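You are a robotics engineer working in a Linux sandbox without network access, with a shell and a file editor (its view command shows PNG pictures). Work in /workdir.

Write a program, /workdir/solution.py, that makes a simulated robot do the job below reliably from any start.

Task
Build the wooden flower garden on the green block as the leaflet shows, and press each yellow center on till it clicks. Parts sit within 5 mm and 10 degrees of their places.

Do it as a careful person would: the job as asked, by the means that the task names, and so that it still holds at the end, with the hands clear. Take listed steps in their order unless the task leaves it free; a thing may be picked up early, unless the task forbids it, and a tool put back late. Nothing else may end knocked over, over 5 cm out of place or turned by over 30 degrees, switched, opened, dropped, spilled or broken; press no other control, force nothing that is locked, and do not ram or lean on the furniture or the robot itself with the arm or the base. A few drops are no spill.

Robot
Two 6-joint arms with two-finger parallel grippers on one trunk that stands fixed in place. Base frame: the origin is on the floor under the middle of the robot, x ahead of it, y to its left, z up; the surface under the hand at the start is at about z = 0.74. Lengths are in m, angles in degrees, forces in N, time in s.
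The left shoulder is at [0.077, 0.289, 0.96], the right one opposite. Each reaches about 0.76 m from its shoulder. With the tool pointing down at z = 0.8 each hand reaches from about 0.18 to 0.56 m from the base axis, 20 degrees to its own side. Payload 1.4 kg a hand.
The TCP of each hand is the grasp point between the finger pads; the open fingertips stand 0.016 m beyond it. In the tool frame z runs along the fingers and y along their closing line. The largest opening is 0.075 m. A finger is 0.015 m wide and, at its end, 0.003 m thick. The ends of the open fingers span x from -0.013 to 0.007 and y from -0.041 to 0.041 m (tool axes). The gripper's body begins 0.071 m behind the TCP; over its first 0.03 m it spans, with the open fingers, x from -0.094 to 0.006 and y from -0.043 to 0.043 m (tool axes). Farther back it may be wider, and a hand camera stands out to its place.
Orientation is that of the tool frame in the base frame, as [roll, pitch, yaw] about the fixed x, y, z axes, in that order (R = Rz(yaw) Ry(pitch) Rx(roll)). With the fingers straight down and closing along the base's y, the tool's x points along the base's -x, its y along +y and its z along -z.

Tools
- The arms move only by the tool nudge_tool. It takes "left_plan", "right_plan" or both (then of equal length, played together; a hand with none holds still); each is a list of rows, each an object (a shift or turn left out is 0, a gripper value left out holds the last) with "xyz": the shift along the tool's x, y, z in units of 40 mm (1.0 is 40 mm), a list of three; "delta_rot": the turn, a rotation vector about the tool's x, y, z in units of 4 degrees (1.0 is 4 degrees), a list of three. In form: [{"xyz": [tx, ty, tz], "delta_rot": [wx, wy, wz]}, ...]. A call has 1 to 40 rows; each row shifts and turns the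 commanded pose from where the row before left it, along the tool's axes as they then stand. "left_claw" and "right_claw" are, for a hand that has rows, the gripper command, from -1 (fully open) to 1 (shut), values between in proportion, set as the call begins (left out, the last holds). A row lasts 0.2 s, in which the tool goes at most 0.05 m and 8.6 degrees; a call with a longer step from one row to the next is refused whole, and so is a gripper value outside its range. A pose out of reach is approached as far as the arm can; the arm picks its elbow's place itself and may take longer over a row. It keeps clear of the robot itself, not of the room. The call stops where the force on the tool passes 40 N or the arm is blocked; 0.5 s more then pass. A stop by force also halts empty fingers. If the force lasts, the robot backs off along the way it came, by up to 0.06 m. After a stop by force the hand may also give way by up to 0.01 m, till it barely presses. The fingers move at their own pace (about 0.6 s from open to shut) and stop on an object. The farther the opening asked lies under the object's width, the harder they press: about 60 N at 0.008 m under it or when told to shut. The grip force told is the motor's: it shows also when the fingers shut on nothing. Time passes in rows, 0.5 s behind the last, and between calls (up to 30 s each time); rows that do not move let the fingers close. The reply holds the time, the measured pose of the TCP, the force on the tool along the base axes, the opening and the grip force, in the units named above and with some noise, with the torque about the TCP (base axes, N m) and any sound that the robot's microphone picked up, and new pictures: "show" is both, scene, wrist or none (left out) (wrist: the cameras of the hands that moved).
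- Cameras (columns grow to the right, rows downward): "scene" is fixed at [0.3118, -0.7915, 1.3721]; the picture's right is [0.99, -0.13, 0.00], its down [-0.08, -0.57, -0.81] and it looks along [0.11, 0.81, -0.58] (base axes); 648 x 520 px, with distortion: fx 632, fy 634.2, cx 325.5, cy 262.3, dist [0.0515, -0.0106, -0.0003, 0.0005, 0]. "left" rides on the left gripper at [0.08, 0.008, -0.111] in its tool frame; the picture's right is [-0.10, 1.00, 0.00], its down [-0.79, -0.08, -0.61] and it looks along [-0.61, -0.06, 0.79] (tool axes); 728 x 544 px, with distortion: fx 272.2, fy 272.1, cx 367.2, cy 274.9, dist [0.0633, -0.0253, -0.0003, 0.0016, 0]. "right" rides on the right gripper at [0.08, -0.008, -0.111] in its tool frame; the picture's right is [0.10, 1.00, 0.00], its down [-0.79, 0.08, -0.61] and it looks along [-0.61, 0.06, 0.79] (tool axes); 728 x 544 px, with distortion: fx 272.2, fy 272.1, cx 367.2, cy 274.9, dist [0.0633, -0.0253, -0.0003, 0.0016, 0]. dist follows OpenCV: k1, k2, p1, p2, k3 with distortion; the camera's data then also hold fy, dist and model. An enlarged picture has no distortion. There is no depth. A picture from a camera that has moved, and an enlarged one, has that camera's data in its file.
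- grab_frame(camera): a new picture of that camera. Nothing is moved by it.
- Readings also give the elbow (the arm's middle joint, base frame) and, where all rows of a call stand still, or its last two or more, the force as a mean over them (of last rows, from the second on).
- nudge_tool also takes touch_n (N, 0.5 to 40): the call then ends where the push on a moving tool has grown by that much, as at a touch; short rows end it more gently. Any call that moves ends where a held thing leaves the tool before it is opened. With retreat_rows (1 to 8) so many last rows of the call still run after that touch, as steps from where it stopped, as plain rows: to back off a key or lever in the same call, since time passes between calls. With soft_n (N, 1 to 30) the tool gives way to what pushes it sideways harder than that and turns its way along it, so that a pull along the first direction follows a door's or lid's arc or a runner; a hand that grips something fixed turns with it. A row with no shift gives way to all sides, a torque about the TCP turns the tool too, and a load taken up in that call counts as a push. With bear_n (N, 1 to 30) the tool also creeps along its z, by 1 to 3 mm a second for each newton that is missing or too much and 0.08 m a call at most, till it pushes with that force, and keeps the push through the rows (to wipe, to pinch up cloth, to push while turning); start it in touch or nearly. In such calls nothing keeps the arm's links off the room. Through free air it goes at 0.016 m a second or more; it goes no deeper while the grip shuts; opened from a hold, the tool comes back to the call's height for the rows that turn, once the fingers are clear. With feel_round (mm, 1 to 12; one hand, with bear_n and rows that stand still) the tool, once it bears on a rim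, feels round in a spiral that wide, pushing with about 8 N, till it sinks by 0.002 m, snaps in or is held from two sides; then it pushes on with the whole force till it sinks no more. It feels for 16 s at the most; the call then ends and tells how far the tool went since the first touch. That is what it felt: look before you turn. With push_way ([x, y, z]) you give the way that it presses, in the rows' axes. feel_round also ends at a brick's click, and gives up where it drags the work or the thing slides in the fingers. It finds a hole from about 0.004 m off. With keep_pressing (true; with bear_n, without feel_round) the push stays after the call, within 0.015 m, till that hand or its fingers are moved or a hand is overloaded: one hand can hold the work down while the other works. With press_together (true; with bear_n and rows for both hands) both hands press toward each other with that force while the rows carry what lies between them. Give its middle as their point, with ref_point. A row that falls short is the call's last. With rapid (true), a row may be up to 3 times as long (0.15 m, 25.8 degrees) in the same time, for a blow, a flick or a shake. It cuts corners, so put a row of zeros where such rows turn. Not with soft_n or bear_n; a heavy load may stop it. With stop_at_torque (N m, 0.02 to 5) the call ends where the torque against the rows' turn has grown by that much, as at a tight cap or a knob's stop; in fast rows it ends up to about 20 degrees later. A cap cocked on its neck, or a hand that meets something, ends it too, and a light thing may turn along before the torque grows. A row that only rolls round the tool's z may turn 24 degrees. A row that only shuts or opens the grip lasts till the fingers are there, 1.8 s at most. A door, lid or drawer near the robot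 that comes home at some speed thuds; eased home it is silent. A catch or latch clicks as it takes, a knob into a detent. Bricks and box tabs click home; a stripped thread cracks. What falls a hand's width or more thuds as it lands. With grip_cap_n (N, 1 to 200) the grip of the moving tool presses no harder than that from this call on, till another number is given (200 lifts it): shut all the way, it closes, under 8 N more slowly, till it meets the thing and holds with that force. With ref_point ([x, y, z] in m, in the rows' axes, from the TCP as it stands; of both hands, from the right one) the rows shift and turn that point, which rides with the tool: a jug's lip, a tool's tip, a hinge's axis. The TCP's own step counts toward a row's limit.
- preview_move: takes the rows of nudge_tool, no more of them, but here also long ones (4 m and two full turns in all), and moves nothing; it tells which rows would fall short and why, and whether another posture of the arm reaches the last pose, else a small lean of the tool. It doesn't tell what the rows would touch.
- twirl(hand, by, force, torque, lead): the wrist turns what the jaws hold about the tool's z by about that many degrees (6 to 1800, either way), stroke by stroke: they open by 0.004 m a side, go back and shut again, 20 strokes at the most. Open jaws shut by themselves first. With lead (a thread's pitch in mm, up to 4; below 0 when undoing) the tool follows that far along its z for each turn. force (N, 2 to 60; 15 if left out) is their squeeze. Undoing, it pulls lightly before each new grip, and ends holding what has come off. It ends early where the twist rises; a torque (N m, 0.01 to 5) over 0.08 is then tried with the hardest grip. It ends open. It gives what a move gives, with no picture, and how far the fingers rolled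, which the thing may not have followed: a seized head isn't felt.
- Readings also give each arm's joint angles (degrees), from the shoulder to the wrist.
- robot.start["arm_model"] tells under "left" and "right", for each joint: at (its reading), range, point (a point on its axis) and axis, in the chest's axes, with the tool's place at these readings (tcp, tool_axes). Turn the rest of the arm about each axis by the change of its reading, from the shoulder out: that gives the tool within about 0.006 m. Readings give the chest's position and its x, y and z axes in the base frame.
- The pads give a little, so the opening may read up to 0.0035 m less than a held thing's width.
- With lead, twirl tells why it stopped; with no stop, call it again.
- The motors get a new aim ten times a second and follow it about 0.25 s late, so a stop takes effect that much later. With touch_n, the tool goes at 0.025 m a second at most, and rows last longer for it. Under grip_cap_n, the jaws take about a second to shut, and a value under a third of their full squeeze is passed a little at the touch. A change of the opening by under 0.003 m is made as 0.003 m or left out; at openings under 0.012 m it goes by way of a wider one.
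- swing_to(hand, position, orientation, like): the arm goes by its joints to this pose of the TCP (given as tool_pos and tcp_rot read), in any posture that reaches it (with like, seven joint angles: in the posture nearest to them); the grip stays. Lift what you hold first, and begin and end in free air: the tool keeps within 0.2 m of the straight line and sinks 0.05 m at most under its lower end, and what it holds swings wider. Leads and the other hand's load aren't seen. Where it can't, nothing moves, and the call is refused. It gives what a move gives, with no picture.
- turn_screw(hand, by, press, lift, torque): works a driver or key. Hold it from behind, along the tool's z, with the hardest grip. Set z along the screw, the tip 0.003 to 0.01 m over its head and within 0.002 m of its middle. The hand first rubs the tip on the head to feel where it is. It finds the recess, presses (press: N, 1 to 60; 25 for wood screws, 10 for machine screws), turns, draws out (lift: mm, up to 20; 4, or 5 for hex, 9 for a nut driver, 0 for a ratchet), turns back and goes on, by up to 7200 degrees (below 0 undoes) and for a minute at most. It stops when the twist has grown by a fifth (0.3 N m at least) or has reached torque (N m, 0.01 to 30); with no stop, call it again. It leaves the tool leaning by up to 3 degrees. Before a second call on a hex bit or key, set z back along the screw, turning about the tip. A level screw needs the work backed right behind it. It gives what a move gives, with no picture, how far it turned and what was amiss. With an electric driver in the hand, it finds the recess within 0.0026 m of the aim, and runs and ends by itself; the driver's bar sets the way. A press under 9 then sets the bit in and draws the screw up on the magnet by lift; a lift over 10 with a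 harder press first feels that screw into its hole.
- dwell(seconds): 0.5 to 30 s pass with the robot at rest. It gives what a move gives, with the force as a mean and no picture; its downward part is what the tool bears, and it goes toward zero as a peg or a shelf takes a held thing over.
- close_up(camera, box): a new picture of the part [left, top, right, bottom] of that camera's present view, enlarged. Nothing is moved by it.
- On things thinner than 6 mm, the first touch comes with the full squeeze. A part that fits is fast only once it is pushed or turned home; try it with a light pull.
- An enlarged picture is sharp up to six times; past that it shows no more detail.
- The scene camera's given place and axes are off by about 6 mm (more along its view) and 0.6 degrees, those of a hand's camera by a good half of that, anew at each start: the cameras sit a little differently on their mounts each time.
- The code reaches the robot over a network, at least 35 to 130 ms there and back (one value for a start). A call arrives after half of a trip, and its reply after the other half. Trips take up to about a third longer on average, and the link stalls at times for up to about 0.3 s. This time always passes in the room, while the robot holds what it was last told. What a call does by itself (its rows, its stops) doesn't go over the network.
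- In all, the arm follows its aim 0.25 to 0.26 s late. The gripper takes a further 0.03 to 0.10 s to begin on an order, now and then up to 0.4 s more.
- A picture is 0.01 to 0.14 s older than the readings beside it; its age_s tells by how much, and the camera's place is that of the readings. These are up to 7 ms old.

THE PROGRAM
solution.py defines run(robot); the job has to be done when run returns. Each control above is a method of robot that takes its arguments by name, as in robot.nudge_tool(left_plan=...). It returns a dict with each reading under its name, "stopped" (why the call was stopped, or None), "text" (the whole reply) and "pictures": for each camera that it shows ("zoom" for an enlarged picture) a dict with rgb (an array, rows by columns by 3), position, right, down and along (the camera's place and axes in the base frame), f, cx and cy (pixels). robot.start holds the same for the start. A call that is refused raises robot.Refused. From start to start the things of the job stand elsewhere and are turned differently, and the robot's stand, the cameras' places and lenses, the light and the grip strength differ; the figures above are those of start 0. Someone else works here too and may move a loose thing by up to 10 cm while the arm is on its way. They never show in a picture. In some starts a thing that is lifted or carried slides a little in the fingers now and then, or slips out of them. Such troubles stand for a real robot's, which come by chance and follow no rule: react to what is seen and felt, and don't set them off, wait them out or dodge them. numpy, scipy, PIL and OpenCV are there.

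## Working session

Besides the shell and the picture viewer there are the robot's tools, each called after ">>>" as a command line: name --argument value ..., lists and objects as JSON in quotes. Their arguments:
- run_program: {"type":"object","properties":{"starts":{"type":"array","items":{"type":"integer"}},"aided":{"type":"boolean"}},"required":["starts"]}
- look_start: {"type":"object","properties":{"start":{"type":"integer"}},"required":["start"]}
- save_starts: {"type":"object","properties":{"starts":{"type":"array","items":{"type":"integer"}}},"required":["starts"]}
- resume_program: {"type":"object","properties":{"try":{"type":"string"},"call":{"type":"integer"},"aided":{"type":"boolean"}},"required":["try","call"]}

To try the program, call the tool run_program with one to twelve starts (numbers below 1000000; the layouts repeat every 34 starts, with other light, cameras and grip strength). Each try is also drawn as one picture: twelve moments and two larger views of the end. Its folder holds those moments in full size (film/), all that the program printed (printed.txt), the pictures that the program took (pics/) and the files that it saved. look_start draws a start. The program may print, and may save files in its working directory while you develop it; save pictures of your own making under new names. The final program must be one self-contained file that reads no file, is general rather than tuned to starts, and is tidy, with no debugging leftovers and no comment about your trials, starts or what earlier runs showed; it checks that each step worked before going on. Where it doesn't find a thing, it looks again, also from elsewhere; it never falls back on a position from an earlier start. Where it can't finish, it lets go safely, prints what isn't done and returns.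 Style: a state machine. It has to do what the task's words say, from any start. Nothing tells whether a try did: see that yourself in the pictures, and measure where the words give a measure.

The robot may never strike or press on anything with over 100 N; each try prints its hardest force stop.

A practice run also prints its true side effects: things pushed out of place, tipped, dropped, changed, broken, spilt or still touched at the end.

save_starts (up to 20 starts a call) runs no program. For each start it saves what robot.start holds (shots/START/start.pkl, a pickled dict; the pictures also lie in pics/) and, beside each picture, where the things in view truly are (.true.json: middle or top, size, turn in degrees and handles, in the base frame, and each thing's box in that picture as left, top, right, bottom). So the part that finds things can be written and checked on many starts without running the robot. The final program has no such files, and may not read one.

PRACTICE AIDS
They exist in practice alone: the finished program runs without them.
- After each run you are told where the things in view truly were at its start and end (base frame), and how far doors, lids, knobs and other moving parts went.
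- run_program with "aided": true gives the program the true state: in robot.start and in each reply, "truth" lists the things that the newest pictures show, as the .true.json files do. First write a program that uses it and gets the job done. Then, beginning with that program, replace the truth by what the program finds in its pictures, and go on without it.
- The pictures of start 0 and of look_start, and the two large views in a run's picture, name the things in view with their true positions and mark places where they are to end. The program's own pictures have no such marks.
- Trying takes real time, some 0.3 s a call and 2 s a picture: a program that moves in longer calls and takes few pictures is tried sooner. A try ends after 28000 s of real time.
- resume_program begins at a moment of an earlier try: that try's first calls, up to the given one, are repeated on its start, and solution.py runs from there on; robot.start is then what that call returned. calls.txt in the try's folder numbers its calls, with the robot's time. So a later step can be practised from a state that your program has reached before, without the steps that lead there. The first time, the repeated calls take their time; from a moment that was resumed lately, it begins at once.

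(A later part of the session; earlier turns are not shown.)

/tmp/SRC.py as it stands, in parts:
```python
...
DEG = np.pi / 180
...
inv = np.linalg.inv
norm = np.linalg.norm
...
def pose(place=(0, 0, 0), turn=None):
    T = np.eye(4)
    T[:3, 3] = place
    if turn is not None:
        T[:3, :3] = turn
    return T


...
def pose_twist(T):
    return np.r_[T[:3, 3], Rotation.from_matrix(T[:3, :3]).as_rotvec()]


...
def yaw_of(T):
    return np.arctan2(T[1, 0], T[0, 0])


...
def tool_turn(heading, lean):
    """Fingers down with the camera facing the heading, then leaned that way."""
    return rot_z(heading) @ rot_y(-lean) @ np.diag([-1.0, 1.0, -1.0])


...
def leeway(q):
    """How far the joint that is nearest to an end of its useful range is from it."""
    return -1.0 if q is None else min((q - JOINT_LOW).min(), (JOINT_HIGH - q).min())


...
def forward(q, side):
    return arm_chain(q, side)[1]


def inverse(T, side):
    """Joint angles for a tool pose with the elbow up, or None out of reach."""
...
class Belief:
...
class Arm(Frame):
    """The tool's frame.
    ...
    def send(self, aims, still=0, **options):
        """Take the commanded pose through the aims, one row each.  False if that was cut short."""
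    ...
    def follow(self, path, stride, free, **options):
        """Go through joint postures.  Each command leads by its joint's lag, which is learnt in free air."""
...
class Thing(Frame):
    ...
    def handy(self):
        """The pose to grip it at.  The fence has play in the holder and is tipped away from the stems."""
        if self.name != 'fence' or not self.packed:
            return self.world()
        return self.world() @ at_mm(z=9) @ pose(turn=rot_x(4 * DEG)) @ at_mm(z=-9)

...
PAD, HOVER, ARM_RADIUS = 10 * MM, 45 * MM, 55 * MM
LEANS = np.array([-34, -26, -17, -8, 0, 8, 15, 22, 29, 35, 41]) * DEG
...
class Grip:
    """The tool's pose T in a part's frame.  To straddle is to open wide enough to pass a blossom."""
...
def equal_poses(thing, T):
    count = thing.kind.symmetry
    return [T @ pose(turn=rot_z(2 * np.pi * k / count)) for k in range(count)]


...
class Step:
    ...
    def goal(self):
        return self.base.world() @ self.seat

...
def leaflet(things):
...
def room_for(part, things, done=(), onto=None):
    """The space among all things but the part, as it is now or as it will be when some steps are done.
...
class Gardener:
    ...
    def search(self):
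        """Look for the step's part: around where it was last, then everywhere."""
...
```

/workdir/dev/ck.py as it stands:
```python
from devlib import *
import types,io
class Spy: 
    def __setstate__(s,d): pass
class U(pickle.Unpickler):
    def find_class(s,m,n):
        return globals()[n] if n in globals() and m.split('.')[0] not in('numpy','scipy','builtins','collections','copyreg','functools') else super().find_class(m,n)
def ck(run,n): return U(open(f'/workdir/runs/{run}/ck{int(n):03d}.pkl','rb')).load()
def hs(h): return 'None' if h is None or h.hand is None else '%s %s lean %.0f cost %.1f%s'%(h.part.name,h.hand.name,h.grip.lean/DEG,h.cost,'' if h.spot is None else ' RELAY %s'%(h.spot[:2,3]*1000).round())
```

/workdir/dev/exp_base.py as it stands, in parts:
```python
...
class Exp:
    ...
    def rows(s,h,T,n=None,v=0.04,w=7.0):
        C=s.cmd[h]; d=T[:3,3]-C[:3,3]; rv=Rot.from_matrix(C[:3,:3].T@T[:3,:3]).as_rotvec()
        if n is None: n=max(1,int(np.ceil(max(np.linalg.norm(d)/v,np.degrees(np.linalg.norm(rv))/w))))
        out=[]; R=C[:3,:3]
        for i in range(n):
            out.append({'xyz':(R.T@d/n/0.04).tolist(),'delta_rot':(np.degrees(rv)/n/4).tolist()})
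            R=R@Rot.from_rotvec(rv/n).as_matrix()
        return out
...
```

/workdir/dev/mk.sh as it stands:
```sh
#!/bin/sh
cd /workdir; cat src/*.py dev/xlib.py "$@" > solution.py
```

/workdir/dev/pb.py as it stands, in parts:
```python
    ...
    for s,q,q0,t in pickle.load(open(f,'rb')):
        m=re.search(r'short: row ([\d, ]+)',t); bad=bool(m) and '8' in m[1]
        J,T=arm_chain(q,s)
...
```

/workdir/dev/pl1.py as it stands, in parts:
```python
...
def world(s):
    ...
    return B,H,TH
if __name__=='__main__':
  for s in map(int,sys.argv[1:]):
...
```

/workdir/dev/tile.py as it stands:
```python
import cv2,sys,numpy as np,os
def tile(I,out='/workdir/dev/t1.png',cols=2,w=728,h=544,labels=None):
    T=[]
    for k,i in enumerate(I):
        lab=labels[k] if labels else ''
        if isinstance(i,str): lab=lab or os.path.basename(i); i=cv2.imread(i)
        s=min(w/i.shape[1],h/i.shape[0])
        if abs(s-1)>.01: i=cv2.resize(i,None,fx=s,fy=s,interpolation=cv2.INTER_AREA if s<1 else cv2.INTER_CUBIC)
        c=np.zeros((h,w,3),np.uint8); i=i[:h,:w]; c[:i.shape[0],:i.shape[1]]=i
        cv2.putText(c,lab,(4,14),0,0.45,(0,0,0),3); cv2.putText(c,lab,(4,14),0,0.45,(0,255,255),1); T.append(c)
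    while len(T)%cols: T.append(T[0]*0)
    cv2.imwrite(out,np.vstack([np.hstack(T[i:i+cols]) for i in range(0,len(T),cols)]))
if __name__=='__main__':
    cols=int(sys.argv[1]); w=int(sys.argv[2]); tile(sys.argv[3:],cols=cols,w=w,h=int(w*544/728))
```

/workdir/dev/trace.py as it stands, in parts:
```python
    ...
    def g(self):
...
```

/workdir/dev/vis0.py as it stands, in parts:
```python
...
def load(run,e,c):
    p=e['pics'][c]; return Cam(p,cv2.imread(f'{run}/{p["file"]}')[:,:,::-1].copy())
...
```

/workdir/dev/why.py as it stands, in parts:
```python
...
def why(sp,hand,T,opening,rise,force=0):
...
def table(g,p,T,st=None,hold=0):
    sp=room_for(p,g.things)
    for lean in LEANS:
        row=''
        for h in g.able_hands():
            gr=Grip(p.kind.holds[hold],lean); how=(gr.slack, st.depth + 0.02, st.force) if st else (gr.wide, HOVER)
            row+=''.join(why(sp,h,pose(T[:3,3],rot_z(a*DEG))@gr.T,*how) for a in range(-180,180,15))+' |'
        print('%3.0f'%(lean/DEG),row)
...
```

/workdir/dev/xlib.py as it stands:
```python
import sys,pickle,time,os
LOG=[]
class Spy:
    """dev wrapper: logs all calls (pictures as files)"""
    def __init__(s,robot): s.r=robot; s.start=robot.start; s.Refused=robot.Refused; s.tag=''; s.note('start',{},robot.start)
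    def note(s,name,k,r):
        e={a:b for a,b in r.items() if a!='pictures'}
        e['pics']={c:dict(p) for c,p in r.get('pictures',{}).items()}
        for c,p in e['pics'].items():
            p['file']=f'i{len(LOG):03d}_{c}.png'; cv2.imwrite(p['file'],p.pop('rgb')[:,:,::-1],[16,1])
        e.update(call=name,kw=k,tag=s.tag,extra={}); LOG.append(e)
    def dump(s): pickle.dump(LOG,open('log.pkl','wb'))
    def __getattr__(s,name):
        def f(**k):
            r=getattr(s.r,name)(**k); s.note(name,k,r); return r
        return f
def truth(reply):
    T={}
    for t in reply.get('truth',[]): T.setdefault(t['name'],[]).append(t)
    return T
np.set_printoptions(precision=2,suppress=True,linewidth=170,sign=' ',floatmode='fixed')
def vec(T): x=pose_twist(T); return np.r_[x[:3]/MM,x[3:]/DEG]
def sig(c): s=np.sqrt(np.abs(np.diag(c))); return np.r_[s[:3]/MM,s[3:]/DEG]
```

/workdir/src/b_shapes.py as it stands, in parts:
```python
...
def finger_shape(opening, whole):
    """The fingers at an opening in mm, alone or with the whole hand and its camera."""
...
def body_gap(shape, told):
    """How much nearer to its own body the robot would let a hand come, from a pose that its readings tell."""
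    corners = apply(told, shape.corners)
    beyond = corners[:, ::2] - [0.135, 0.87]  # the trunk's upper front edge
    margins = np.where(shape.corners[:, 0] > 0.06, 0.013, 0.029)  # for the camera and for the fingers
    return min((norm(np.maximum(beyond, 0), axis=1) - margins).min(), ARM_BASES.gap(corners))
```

```bash
cd /workdir; cat > dev/t.py <<'E'
from why import *
import pl1
class Gd: pass
for s,name,k in ((4,'center',None),(11,'center',None),(30,'center',None),(25,'leaf',None),(25,'fence',None)):
    os.environ['DX']='10'; B,Hs,TH=pl1.world(s); g=Gd(); g.things=TH; g.able_hands=lambda:Hs
    c=[t for t in TH if t.name==name and t.found]; p=min(c,key=lambda t:t.world()[0,3])
    print(s,name,p.world()[:2,3]*1000,'yaw %.0f'%(yaw_of(p.world())/DEG),'lawn',TH[0].world()[:2,3]*1000,'%.0f'%(yaw_of(TH[0].world())/DEG),'near',[(t.name,(t.world()[:2,3]*1000).round().tolist()) for t in TH[1:] if t.found and t is not p and norm(t.world()[:2,3]-p.world()[:2,3])<.13])
    if name=='center':
        LE=LEANS; import why as W; W.LEANS=LEANS[:4]; table(g,p,p.world())
    else:
        sp=room_for(p,TH); st=[x for x in leaflet(TH) if x.name==name][0]
        for hold in p.kind.holds:
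            print(hold[:2],' | '.join(' '.join(''.join(why(sp,h,T@Grip(hold,l).T,Grip(hold,l).wide,HOVER) for T in equal_poses(p,p.handy())) for l in LEANS) for h in Hs))
        if name=='fence':
          for hold in p.kind.holds: print('place',' | '.join(' '.join(''.join(why(sp,h,T@Grip(hold,l).T,Grip(hold,l).slack,.038) for T in equal_poses(p,st.goal())) for l in LEANS) for h in Hs))
E
export OMP_NUM_THREADS=1; python3 dev/t.py | sed 's/  */ /g'
```

```text
4 center [189.00 -4.00] yaw -30 lawn [ 320.00 -136.00] -90 near [('leaf', [267.0, 80.0]), ('center', [228.0, -117.0])]
-34 . . . . . . . . g g g g g g b . . . . b . . . . | . . . . . b . . . . g g g g b b b . . . . . . . |
-26 . . . . . . . . g g g g g g b b b b b b b . . . | . . . . b b b b g g g g g g b b b . . . . . . . |
-17 . . . . . . . . b b b b b b b b b b b b b b . . | . . . b b b b b b b b b b b b b b . . . . . . . |
 -8 b . . . . . . . . b b b b b b b b b b b b b b b | b b b b b b b b b b b b b b b b . . . . . . . . |
11 center [ 198.00 -215.00] yaw 26 lawn [ 303.00 -120.00] -87 near []
-34 . . . . . . . . b g g g g g g g g g b b b b . . | . . . . . . . . . . . . . . g g . . . . . . . . |
-26 . . . . . . . . b g g g g g g g g g b b b . . . | . . . . . . . . . . . . . . g g . . . . . . . . |
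-17 . . . . . . . . . b b b b b b b b b b b . . . . | . . . . . . . . . . . . . . b b . . . . . . . . |
 -8 . . . . . . . . . . b b b b b b b b b . . . . . | . . . . . . . . . . . . . . b b . . . . . . . . |
30 center [ 185.00 46.00] yaw 106 lawn [307.00 -77.00] -95 near [('center', [288.0, 78.0])]
-34 . . . . . . . . . g g g g g . . . . . . . . . . | . . . . . b b g g g g g g g g b b . . . . . . . |
-26 . . . . . . . . . g g g g g b . . . . b . . . . | . . . . b b b b g g g g g g b b b . . . . . . . |
-17 . . . . . . . . . b b b b b b b b b b b b . . . | . . . b b b b b b b b b b b b b b . . . . . . . |
 -8 . b . . . . . . . b b b b b b b b b b b b b b . | b b b b b b b b b b b b b b b b b . . . . . . . |
25 leaf [ 186.00 162.00] yaw 101 lawn [ 248.00 -202.00] -88 near [('pink blossom', [269.0, 75.0])]
((0, 0, 8), 90) . . . . . . . b b b b b . b . b . b . . . . | . b . b . b . b . b . . . . . . . . . . . .
((17, 0, 8), 0) . . . . . . . . . . b . b . b . b . b . b . | . b . b . b . b . b . b . . . . . . . . . .
((-17, 0, 8), 0) . . . . . . . . b . b . b . b . b . b . b . | . b . b . b . b . b . . . . . . . . . . . .
25 fence [ 272.00 -413.00] yaw 160 lawn [ 248.00 -202.00] -88 near [('holder', [264.0, -434.0]), ('long stem', [328.0, -480.0]), ('middling stem', [234.0, -446.0]), ('short stem', [281.0, -463.0])]
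((-54, 0, 47), 0) . g . g . 4 . b . b . b . . . . . . . . . . | . . . . . . . . . . . . . . . . . . . . . .
((-36, 0, 47), 0) . g . g . g . 4 . 5 . b . . . . . . . . . . | . . . . . . . . . . . . . . . . . . . . . .
((-18, 0, 47), 0) . g . g . g . g . 4 . b . b . . . . . . . . | . . . . . . . . . . . . . . . . . . . . . .
((0, 0, 47), 0) . g . g . g . g . 3 . 5 . b . . . . . . . . | . . . . . . . . . . . . . . . . . . . . . .
((18, 0, 47), 0) . g . g . g . g . 3 . 3 . b . b . . . . . . | . . . . . . . . . . . . . . . . . . . . . .
place . b . b . b . b . b . . . . . . . . . . . . | . . . . . . . . b . b . b . b . b . b . b .
place . b . b . b . b . b . b . . . . . . . . . . | . . . . . . . . b . b . b . b . b . b . b .
place . b . b . b . b . b . b . . . . . . . . . . | . . . . . . . . b . b . b . b . b . b . b .
place . b . b . b . b . b . b . b . . . . . . . . | . . . . . . . . . . b . b . b . b . b . b .
place . b . b . b . b . b . b . b . . . . . . . . | . . . . . . . . . . b . b . b . b . b . b .
```

```bash
cd /workdir; cat > dev/e10.py <<'E'
def run(robot):
    B=Belief(); A={h:Arm(robot,B,h) for h in('right','left')}
    rng=np.random.default_rng(5); out=[]
    A['left'].follow([inverse(pose([.26,.38,1.04],tool_turn(0,15*DEG)),-1)],.04,True)
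    a=A['right']; a.follow([inverse(pose([.36,-.15,.93],tool_turn(0.3,15*DEG)),1)],.04,True)
    for op in (15,30,45,72):
        a.send([],5,right_claw=1-2*op/75); k=0; sh=finger_shape(op,True)
        while k<220:
            p=np.array([.3,rng.uniform(-.3,.15),rng.choice([.76,.76,.80,rng.uniform(.76,.88)])])
            R=tool_turn(rng.uniform(-180,180)*DEG,rng.uniform(-40,45)*DEG)
            while body_gap(sh,pose(p,R))>.022 and p[0]>.14: p[0]-=.002
            if body_gap(sh,pose(p,R))<.018 or p[0]<.15: continue
            q=inverse(pose(p,R),1); q2=inverse(pose(p-[.05,0,0],R),1)
            if leeway(q)<2*DEG or leeway(q2)<0: continue
            k+=1; rows=[]; at=a.aim; q0=inverse(at,1); qq=inverse(pose(p+[.03,0,.03],R),1); qq=q if qq is None else qq
            for n in [forward(q0+(qq-q0)*s,1) for s in np.linspace(0,1,6)[1:]]+[pose(p-[.002*i,0,0],R) for i in range(35)]:
                st=pose_twist(inv(at)@n); at=n
                rows.append({'xyz':(st[:3]/.04).tolist(),'delta_rot':(st[3:]/(4*DEG)).tolist()})
            out.append((a.opening,p,R,robot.preview_move(right_plan=rows)['text']))
    pickle.dump(out,open('probe.pkl','wb'))
E
sh dev/mk.sh dev/e10.py
```

```text
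(no output)
```

>>> run_program --starts '[0]' --aided true

```text
start 0: the program ran to its end; ended at 66 s after 886 calls; force stops 0; side effects: none; picture: runs/021_start0/film.png
truly, at the start (base frame, m): lawn block middle [0.384, -0.113, 0.753], turned -87.0 degrees; short stem middle [0.4, -0.345, 0.797], turned -149.0 degrees; leaf pair middle [0.567, 0.13, 0.744], turned 92.0 degrees; pink blossom middle [0.516, 0.21, 0.744], turned -164.0 degrees; long stem middle [0.443, -0.319, 0.83], turned -149.0 degrees; leaf pair middle [0.378, 0.168, 0.744], turned 109.0 degrees; purple blossom middle [0.292, 0.086, 0.744], turned -86.0 degrees; middling stem middle [0.358, -0.371, 0.812], turned -149.0 degrees; leaf pair middle [0.558, -0.055, 0.744], turned 23.0 degrees; red blossom middle [0.527, -0.13, 0.744], turned 14.0 degrees; picket fence middle [0.356, -0.321, 0.776], turned -149.0 degrees; wooden toadstool middle [0.552, -0.23, 0.766], turned -2.0 degrees; flower center middle [0.268, -0.034, 0.748], turned 86.0 degrees; flower center middle [0.497, -0.029, 0.748], turned 60.0 degrees; flower center middle [0.324, 0.145, 0.748], turned 16.0 degrees; stem block middle [0.367, -0.34, 0.752], turned -149.0 degrees
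truly, at the end (base frame, m): lawn block middle [0.384, -0.113, 0.753], turned -87.0 degrees; short stem middle [0.4, -0.345, 0.797], turned -149.0 degrees; leaf pair middle [0.567, 0.13, 0.744], turned 92.0 degrees; pink blossom middle [0.516, 0.21, 0.744], turned -164.0 degrees; long stem middle [0.443, -0.319, 0.83], turned -149.0 degrees; leaf pair middle [0.378, 0.168, 0.744], turned 109.0 degrees; purple blossom middle [0.292, 0.086, 0.744], turned -86.0 degrees; middling stem middle [0.358, -0.371, 0.812], turned -149.0 degrees; leaf pair middle [0.558, -0.055, 0.744], turned 23.0 degrees; red blossom middle [0.527, -0.13, 0.744], turned 14.0 degrees; picket fence middle [0.356, -0.321, 0.776], turned -149.0 degrees; wooden toadstool middle [0.552, -0.23, 0.766], turned -2.0 degrees; flower center middle [0.268, -0.034, 0.748], turned 86.0 degrees; flower center middle [0.497, -0.029, 0.748], turned 60.0 degrees; flower center middle [0.324, 0.145, 0.748], turned 16.0 degrees; stem block middle [0.367, -0.34, 0.752], turned -149.0 degrees
```

```bash
cd /workdir; cat > dev/pb5.py <<'E'
from devlib import *
import re
RAW=pickle.load(open('runs/021_start0/probe.pkl','rb')); D=[]
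for op,p,R,t in RAW:
    m=re.search(r'short: row ([\d, ]+)',t); rows=[int(v) for v in m[1].replace(' ','').split(',') if v] if m else []
    rows=[r for r in rows if r>5]
    D.append((op,p,R,rows,t))
if __name__=='__main__':
    for d in D[:3]: print(d[0],d[1],d[3],d[4][:500])
    print(collections.Counter(re.sub(r'[\d.]+','',m) for d in D for m in re.findall(r'\(row \d+: ([^;]*)',d[4])))
    print(len(D),sum(not d[3] for d in D),np.bincount([d[3][0] for d in D if d[3]]))
E
export OMP_NUM_THREADS=1; python3 dev/pb5.py
```

```text
0.015 [ 0.27  0.10  0.76] [] every row is in reach
0.015 [ 0.23  0.06  0.76] [23, 24, 25, 26, 27, 28, 29, 30, 31, 32, 33, 34, 35, 36, 37, 38, 39, 40] right hand would fall short: row 23, 24, 25, 26, 27, 28, 29, 30, 31, 32, 33, 34, 35, 36, 37, 38, 39, 40 (row 23: the arm would meet the robot's body; short by 0.004 m and 0.0 degrees; no clear posture reaches the last pose from here)
0.015 [ 0.20  0.00  0.80] [20, 21, 22, 23, 24, 25, 26, 27, 28, 29, 30, 31, 32, 33, 34, 35, 36, 37, 38, 39, 40] right hand would fall short: row 20, 21, 22, 23, 24, 25, 26, 27, 28, 29, 30, 31, 32, 33, 34, 35, 36, 37, 38, 39, 40 (row 20: the arm would meet the robot's body; short by 0.005 m and 0.0 degrees; no clear posture reaches the last pose from here)
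Counter({"the arm would meet the robot's body": 672, 'joint  at its end ( is at the shoulder)': 11})
880 199 [   0    0    0    0    0    0    0    0    0    0    0    0    0    0    0    0    2    9   71  135  125   42   52   58   23   25   17   16   10    7   12   18    7
   12   11    8    6    3    0    9    3]
```

```bash
cd /workdir && wc -l src/*.py && cat dev/mk.sh && cat dev/opt.py && cat dev/pb5.py && ls runs
```

```text
  164 src/a_geometry.py
  155 src/b_shapes.py
  239 src/c_vision.py
   59 src/d_belief.py
  141 src/e_arm.py
  123 src/f_things.py
  205 src/g_sight.py
  320 src/h_plan.py
  128 src/i_crew.py
  453 src/j_machine.py
 1987 total
#!/bin/sh
cd /workdir; cat src/*.py dev/xlib.py "$@" > solution.py
LIMIT=99
from devlib import *
import re
RAW=pickle.load(open('runs/021_start0/probe.pkl','rb')); D=[]
for op,p,R,t in RAW:
    m=re.search(r'short: row ([\d, ]+)',t); rows=[int(v) for v in m[1].replace(' ','').split(',') if v] if m else []
    rows=[r for r in rows if r>5]
    D.append((op,p,R,rows,t))
if __name__=='__main__':
    for d in D[:3]: print(d[0],d[1],d[3],d[4][:500])
    print(collections.Counter(re.sub(r'[\d.]+','',m) for d in D for m in re.findall(r'\(row \d+: ([^;]*)',d[4])))
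    print(len(D),sum(not d[3] for d in D),np.bincount([d[3][0] for d in D if d[3]]))
002_start1
004_start2
005_start2
006_start2
007_start0
007_start28
007_start4
007_start9
008_start0
008_start9
009_start0
010_start0
010_start1
010_start10
010_start13
010_start16
010_start17
010_start20
010_start26
010_start33
010_start5
010_start7
010_start8
011_start0
011_start2
012_start0
012_start2
013_start0
013_start2
014_start0
014_start2
015_start0
015_start2
015_start5
015_start9
016_start5
017_start0
017_start2
018_start0
018_start2
018_start5
018_start9
019_start1
019_start10
019_start11
019_start3
019_start4
019_start6
019_start7
019_start8
020_start1
020_start10
020_start3
020_start7
021_start0
mock0
mock1
mock18
mock2
```

```bash
cd /workdir && cat src/h_plan.py
```

```text
# --------------------------------------------------------------------------
# Planning: grips, ways through the air, and spots to set a part down between
# --------------------------------------------------------------------------

PAD, HOVER, ARM_RADIUS = 10 * MM, 45 * MM, 55 * MM
LEANS = np.array([-34, -26, -17, -8, 0, 8, 15, 22, 29, 35, 41]) * DEG
STEEP_LEANS = np.array([-90, -72, -56, -48, -41, 48, 55, 63, 72, 90]) * DEG
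PRESS_FORCE = 30
NEVER, RELAY_COST = 1000.0, 4.0

Way = collections.namedtuple('Way', 'cost hand grip T')
Haul = collections.namedtuple('Haul', 'cost part hand grip spot')


class Grip:
    """The tool's pose T in a part's frame.  To straddle is to open wide enough to pass a blossom."""

    def __init__(self, hold, lean, straddle=False):
        pads, heading, width, _ = hold
        turn = tool_turn(heading * DEG, lean)
        dip = 6 * (np.cos(lean) - 1) + 5.5 * abs(np.sin(lean))  # of the fingertips' corner, in mm
        self.T = pose((np.array(pads) + dip * UP) * MM - turn[:, 2] * PAD, turn)
        self.width, self.lean = width * MM, lean
        self.wide, self.slack = (min(max(width + more, 64 * straddle) * MM, FULL_OPENING) for more in (18, 9))


def equal_poses(thing, T):
    count = thing.kind.symmetry
    return [T @ pose(turn=rot_z(2 * np.pi * k / count)) for k in range(count)]


def nearest_equal(thing, T, wish):
    return min(equal_poses(thing, T), key=lambda same: norm(same - wish))


class Space:
    """The room a hand has among some things, given as clouds of points.

    The leaflet leans back somewhere behind the parts and is not measured, so
    reaching past the far edge of the ground that they cover counts as a risk.
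    """

    def __init__(self, clouds, ground):
        self.points = np.vstack([[0, 0, 0], *clouds])
        self.tall = np.vstack([[0, 0, 0], self.points[self.points[:, 2] > TABLE + 0.06]])
        self.lanes = np.arange(-0.8, 0.8, 0.02)
        aside = np.maximum(np.abs(self.lanes[:, None] - ground[:, 1]) - 0.06, 0)
        self.edge = (ground[:, 0] - 0.3 * aside).max(1)

    def gap(self, shape, T):
        return shape.gap(apply(inv(T), self.points))

    def arm_gap(self, hand, q):
        """How far the forearm and the wrist stay from the things."""
        joints, gaps = arm_chain(q, hand.side)[0], []
        for start, link in zip(joints[1:3], np.diff(joints[1:], axis=0)):
            shares = np.clip((self.tall - start) @ link / (link @ link), 0, 1)
            gaps.append(norm(self.tall - start - np.outer(shares, link), axis=1).min() - ARM_RADIUS)
        return min(gaps)

    def overreach(self, shape, T):
        x, y, z = apply(T, shape.corners).T
        return max((x - np.interp(y, self.lanes, self.edge) - 0.35 * (z - TABLE)).max(), 0)

    def cost(self, hand, T, opening, rise, force=0):
        """How awkward it is to come straight down to T from that far above, and to press there."""
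        shape, error = finger_shape(round(opening / MM), True), hand.told @ inv(hand.world())
        heights = apply(T, shape.corners)[:, 2] - TABLE
        if heights.min() < 0.5 * MM:
            return NEVER
        if leeway(inverse(error @ T, hand.side)) < 0:
            return NEVER
        postures = [hand.posture(shifted(T, up * UP), 1) for up in (0, rise)]
        room = min(map(leeway, postures))
        if room < 3 * DEG:
            return NEVER
        if force:
            postures += [postures[0] + push_torques(postures[0], hand.side, 2 * PAD * UP, -force * UP) / STIFFNESS]
            room = min(room, leeway(postures[-1]) + 6 * DEG)
        gap = min(body_gap(shape, forward(q, hand.side)) for q in postures)
        if gap < 2 * MM or room < 3 * DEG:
            return NEVER
        gap = min(gap, heights[shape.corners[:, 2] < 0].min(), self.arm_gap(hand, postures[0]),
                  *(self.gap(shape, shifted(T, up * UP)) for up in np.linspace(0, 1.5 * rise, 4)))
        if gap < 2 * MM:
            return NEVER
        twisted = (postures[0][4] - np.pi / 2) ** 2 + 0.2 * postures[0][5] ** 2
        wary = sum(3 * np.exp(-norm((mishap - T) * [5, 5, 5, 25]) ** 2 / 4) for mishap in hand.mishaps)
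        blind = 6 * (self.gap(SIGHTLINE, shifted(T, (rise - 0.02) * UP)) < 0)
        return (6 * np.exp(-room / (9 * DEG)) + 8 * np.exp(-gap / (5 * MM)) + twisted + wary + blind
                + (self.overreach(shape, T) / (20 * MM)) ** 2)

    def best(self, hand, part, T, grip, step=None):
        """The handiest way among a part's poses that look the same as T: on the table, or at a step's goal."""
        how = (grip.slack, step.depth + 0.02, step.force) if step else (grip.wide, HOVER)
        way = min((Way(self.cost(hand, same @ grip.T, *how), hand, grip, same) for same in equal_poses(part, T)),
                  key=COST)
        if part.placed and self.gap(finger_shape(round(grip.width / MM), True), way.T @ grip.T) < 2 * MM:
            return way._replace(cost=NEVER)
        return way

    def route(self, hand, goal, load):
        """Postures that lead to the goal posture over everything, or None."""
        error = inv(hand.told) @ hand.world()
        solids = [(hand.shape, error)] + ([(load.shape, error @ load.local)] if load else [])

        def room(q):
            T = forward(q, hand.side)
            gap = min(min(self.gap(shape, T @ at), apply(T @ at, shape.corners)[:, 2].min() - TABLE)
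                      for shape, at in solids)
            gap = min(gap, self.arm_gap(hand, q) + 0.008, body_gap(hand.shape, T) + 0.008)
            return gap, self.overreach(hand.shape, T @ error)

        def leg(a, b, ends):
            start, end = forward(a, hand.side), forward(b, hand.side)
            length = norm(start[:3, 3] - end[:3, 3]) + 0.12 * np.abs(a - b).max()
            risk = 0.0
            for q in np.linspace(a, b, int(length / 0.012) + 3)[1:]:
                gap, over = room(q)
                place = forward(q, hand.side)[:3, 3]
                least = min(0.016, *(near - 0.002 + 0.1 * norm(place - at) for at, near, _ in ends))
                if gap < least:
                    return NEVER
                risk = max(risk, 8 * (0.03 - gap) * (least == 0.016), 8 * (over - max(far for *_, far in ends)))
            return length + risk

        def stations(q):
            T = forward(q, hand.side)
            inward = unit((shoulder(hand.side) - T[:3, 3]) * [1, 1, 0])
            raised = [inverse(shifted(T, up * UP + back * inward), hand.side)
                      for up in (0.04, 0.09, 0.14, 0.19, 0.25, 0.31) for back in (0, 0.06, 0.14) if back < up]
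            return [q] + [station for station in raised if leeway(station) > 2 * DEG]

        ends = [(forward(q, hand.side)[:3, 3], *room(q)) for q in (hand.q, goal)]
        outs, ins = ([(leg(station, q, ends) if station is not q else 0, station) for station in stations(q)]
                     for q in (hand.q, goal))
        best, path = NEVER, None
        for (out, a), (back, b) in sorted(itertools.product(outs, ins), key=lambda pair: pair[0][0] + pair[1][0]):
            if out + back + 0.12 * np.abs(a - b).max() < best:
                cost = out + back + leg(a, b, ends)
                if cost < best:
                    best, path = cost, [a] * (a is not hand.q) + [b] * (b is not goal) + [goal]
        return path


class Step:
    """One part of the leaflet: its kind, what it goes onto, where (mm), and how deep (mm).

    Once a part is on, the verdict on how it sits is 'good', 'askew', or None until it has been seen.
    """

    def __init__(self, name, base, place, depth):
        self.name, self.base, self.seat, self.depth = name, base, at_mm(*place), depth * MM
        self.gates = [(self.depth, 2 if base.name == 'lawn' else 1)]  # heights where it may stick, and tries at each
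        self.gates += [(42 * MM, 6)] * (name == 'leaf')  # the shoulder below the stem's thin tip
        self.force = PRESS_FORCE * (name == 'center')
        self.part, self.verdict = None, None
        self.hauls = self.searches = self.looks = self.doubts = 0

    def goal(self):
        return self.base.world() @ self.seat

    def play(self):
        """The covariance of where the part may lie once it is on."""
        if self.base.name == 'lawn':
            return spread([0.3, 0.3, 0.1], [1.5, 0.2, 0.2] if self.name == 'fence' else [2, 2, 0])
        return spread([0.3, 0.3, 0.2], [1, 1, 0 if self.name == 'center' else 12])


def leaflet(things):
    named = {thing.name: thing for thing in things}
    lawn, stems = named['lawn'], [(named[size + ' stem'], STEM_HEIGHTS[size]) for size in ('short', 'middling', 'long')]
    return [Step('fence', lawn, (*FENCE_SLOT, -HOLE_DEPTH), HOLE_DEPTH),
            Step('toadstool', lawn, (*TOADSTOOL_HOLE, -HOLE_DEPTH), HOLE_DEPTH),
            *(Step(size + ' stem', lawn, (*STEM_HOLES[size], -HOLE_DEPTH), HOLE_DEPTH)
              for size in ('long', 'middling', 'short')),
            *(Step('leaf', stem, (0, 0, height - 60), 60) for stem, height in stems),
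            *(Step(colour + ' blossom', stem, (0, 0, height - 18), 18)
              for colour, (stem, height) in zip(('pink', 'red', 'purple'), stems)),
            *(Step('center', stem, (0, 0, height - 9), 9) for stem, height in stems)]


def room_for(part, things, done=(), onto=None):
    """The space among all things but the part, as it is now or as it will be when some steps are done.

    What is on the stem that the part goes onto stays below it.  Until the holder is found, its stems may be anywhere.
    """
    found = [thing for thing in things if thing.found and not isinstance(thing.parent, Hand)]
    ground = np.vstack([[0.42, 0, TABLE], *(apply(thing.world(), thing.shape.corners) for thing in found)])
    below = [thing for thing in found if onto not in (None, things[0]) and thing.parent is onto]
    clouds = [thing.cloud() for thing in found if thing not in (part, *below) and not (done and thing.packed)]
    goals = {things[0].name: things[0].world()}
    for step in done:
        goals[step.name] = goals[step.base.name] @ step.seat
        if step.base is not onto:
            clouds.append(apply(goals[step.name], KINDS[step.name].shape.cloud))
    if not things[1].found and any(thing.packed for thing in things):
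        clouds.append(SEARCH_GRID[::8, ::8].reshape(-1, 3) + (TABLE + 0.18) * UP)
    return Space(clouds, ground)


def ways(space, hands, part, T, step=None):
    """For every hand and grip, the best way to come down on a part at T, or to put it on at a step's goal."""
    straddle = part.placed and part.name == 'leaf'
    leans = np.r_[LEANS, STEEP_LEANS] if straddle or not part.upright else LEANS
    for hand, hold, lean in itertools.product(hands, part.kind.holds, leans):
        way = space.best(hand, part, T, Grip(hold, lean, straddle), step)
        poor_view = ((lean - 8 * DEG) / (20 * DEG)) ** 2 + 6 * (lean < -20 * DEG)
        yield way._replace(cost=way.cost + (poor_view + hold.cost) * bool(step))


def spots(part, things):
    """Free places on the table amid the things, the most central and roomy first."""
    found = [thing for thing in things if thing.found]
    hull = ConvexHull(np.vstack([apply(thing.world(), thing.shape.corners)[:, :2] for thing in found]))
    others = cKDTree(np.vstack([thing.cloud()[:, :2] for thing in found if thing is not part]))
    grid = SEARCH_GRID[::10, :440:10].reshape(-1, 3)[:, :2]
    inside = -(grid @ hull.equations[:, :2].T + hull.equations[:, 2]).max(1)
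    room = others.query(grid)[0] - part.shape.radius
    cost = norm(grid - [0.36, -0.04], axis=1) - 3 * np.minimum(room, 0.045) - 3 * np.minimum(inside, 0.02)
    return [grid[k] for k in np.argsort(cost) if room[k] > 0.015 and inside[k] > 0][:14]


def suits(rest, part, way):
    """Whether a grip keeps the hand off the table when the part lies so."""
    corners = apply(way.grip.T, finger_shape(round(way.grip.wide / MM), True).corners)
    return way.cost < NEVER and any(apply(T, corners)[:, 2].min() > TABLE for T in equal_poses(part, rest.T))


def relay(part, picks, places, now, later, things, limit):
    """The cheapest haul under a limit to a spot, by one of the picks now and then by one of the places' grips."""
    best, picks, places = Haul(limit, part, None, None, None), sorted(picks, key=COST), sorted(places, key=COST)
    for rest in part.kind.rests[:1] if part.upright else part.kind.rests:
        firsts, seconds = ([way for way in some if suits(rest, part, way)][:3] for some in (picks, places))
        yaws = np.arange(0, 2 * np.pi / rest.symmetry, 22.5 * DEG)
        for spot, yaw in itertools.product(spots(part, things), yaws):
            if not (firsts and seconds) or best.cost < firsts[0].cost + seconds[0].cost + RELAY_COST + 0.5:
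                break
            T = pose([*spot, 0], rot_z(yaw)) @ rest.T
            first = min((way._replace(cost=way.cost + now.best(way.hand, part, T, way.grip).cost) for way in firsts),
                        key=COST)
            if first.cost + RELAY_COST < best.cost:
                second = min(way.cost + later.best(way.hand, part, T, way.grip).cost for way in seconds)
                best = min(best, Haul(first.cost + second + RELAY_COST, part, first.hand, first.grip, T), key=COST)
    return best if best.hand else None


def plan(step, part, hands, things):
    """The cheapest haul: straight to the part's place, or to a spot where it can be gripped anew."""
    space = room_for(part, things)
    picks = list(ways(space, hands, part, part.handy()))
    places = list(ways(room_for(part, things, onto=step.base), hands, part, step.goal(), step))
    best = min((Haul(pick.cost + place.cost, part, pick.hand, pick.grip, None) for pick, place in zip(picks, places)),
               key=COST)
    return relay(part, picks, places, space, space, things, best.cost) or best


def plan_straightening(step, hands, things):
    """The cheapest grip by which to turn a part that sits askew."""
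    space, part, hauls = room_for(step.part, things), step.part, []
    for way in ways(space, hands, part, part.world()):
        after = space.cost(way.hand, nearest_equal(part, step.goal(), way.T) @ way.grip.T, way.grip.slack, HOVER)
        hauls.append(Haul(way.cost + after, part, way.hand, way.grip, None))
    return min(hauls, key=COST)


def plan_ahead(steps, part, hands, things):
    """A haul that gets a part out from behind the flowers before they stand, if that pays."""
    last = max(number for number, step in enumerate(steps) if step.name == part.name)
    now, later = room_for(part, things), room_for(part, things, steps[:last])
    picks, hemmed = (list(ways(space, hands, part, part.world())) for space in (now, later))
    if min(hemmed, key=COST).cost < min(picks, key=COST).cost + 2.5:
        return None
    stem = next(step for step in steps if step.name == steps[last].base.name)
    there = room_for(part, things, steps[:last], steps[last].base)
    places = ways(there, hands, part, stem.goal() @ steps[last].seat, steps[last])
    return relay(part, picks, places, now, later, things, NEVER)


def clear_share(eye, points, colour, solids):
    """The share of some points of a colour that an eye can make out among solids."""
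    hidden = np.zeros(len(points), bool)
    for shape, T in solids:
        hidden |= shape.hides(apply(inv(T), eye), apply(inv(T), points), 2 * MM, colour)
    return 1 - hidden.mean()


def sight_poses(hand, step, T):
    """Tool poses above and beside T, best first, that show both the held part's foot and the mouth that it is at."""
    part, space = hand.load, room_for(hand.load, hand.things)
    others = [(thing.shape, thing.world()) for thing in hand.things if thing.found and thing not in (part, step.base)]
    around = box((-4, 4), (-4, 4), (-3, 3)) * MM
    mouth = apply(step.goal(), around + step.depth * UP)
    axes = np.array([np.cross(T[:3, 1], UP), T[:3, 1], UP])
    poses = []
    for offset in np.array(list(itertools.product((0, 14, 28), (0, -16, 16), (14, 28)))) * MM:
        tool = shifted(T, offset @ axes)
        eye, held = apply(tool, hand.camera.local[:3, 3]), tool @ part.local
        clear = (2 * clear_share(eye, mouth, step.base.kind.colour, others + [(part.shape, held), (hand.shape, tool)])
                 + clear_share(eye, apply(held, around), part.kind.colour, others + [(step.base.shape, step.base.world())]))
        cost = min(space.cost(hand, tool, hand.opening, 0), NEVER) / 2 - 8 * clear + norm(offset) / (15 * MM)
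        if cost < NEVER / 4 and space.gap(part.shape, held) > 6 * MM:
            poses.append((cost, tool))
    return [tool for _, tool in sorted(poses, key=COST)]


def vantages(hands, thing, things):
    """Hands and tool poses, best first, from which the camera looks at a thing from near by."""
    space, middle = room_for(None, things), apply(thing.world(), thing.shape.middle)
    others = [(other.shape, other.world()) for other in things if other.found and other is not thing]
    marks = apply(thing.world(), thing.shape.core(thing.kind.colour))
    poses = []
    for hand, heading, up, back in itertools.product(hands, np.arange(-80, 81, 40) * DEG, (0.06, 0.1, 0.15), (1, -1)):
        T = pose(middle + up * UP + rot_z(heading) @ [-0.3 * up * back, 0, 0], tool_turn(heading, 12 * DEG * back))
        cost = space.cost(hand, T, FULL_OPENING, 0.02)
        if cost < NEVER and space.gap(hand.shape, T) > 0.015:
            clear = clear_share(apply(T, hand.camera.local[:3, 3]), marks, thing.kind.colour, others)
            poses.append((cost / 2 - 6 * clear + up / 0.05 + hand.parked - back, hand, T))
    return [(hand, T) for _, hand, T in sorted(poses, key=COST)]
```

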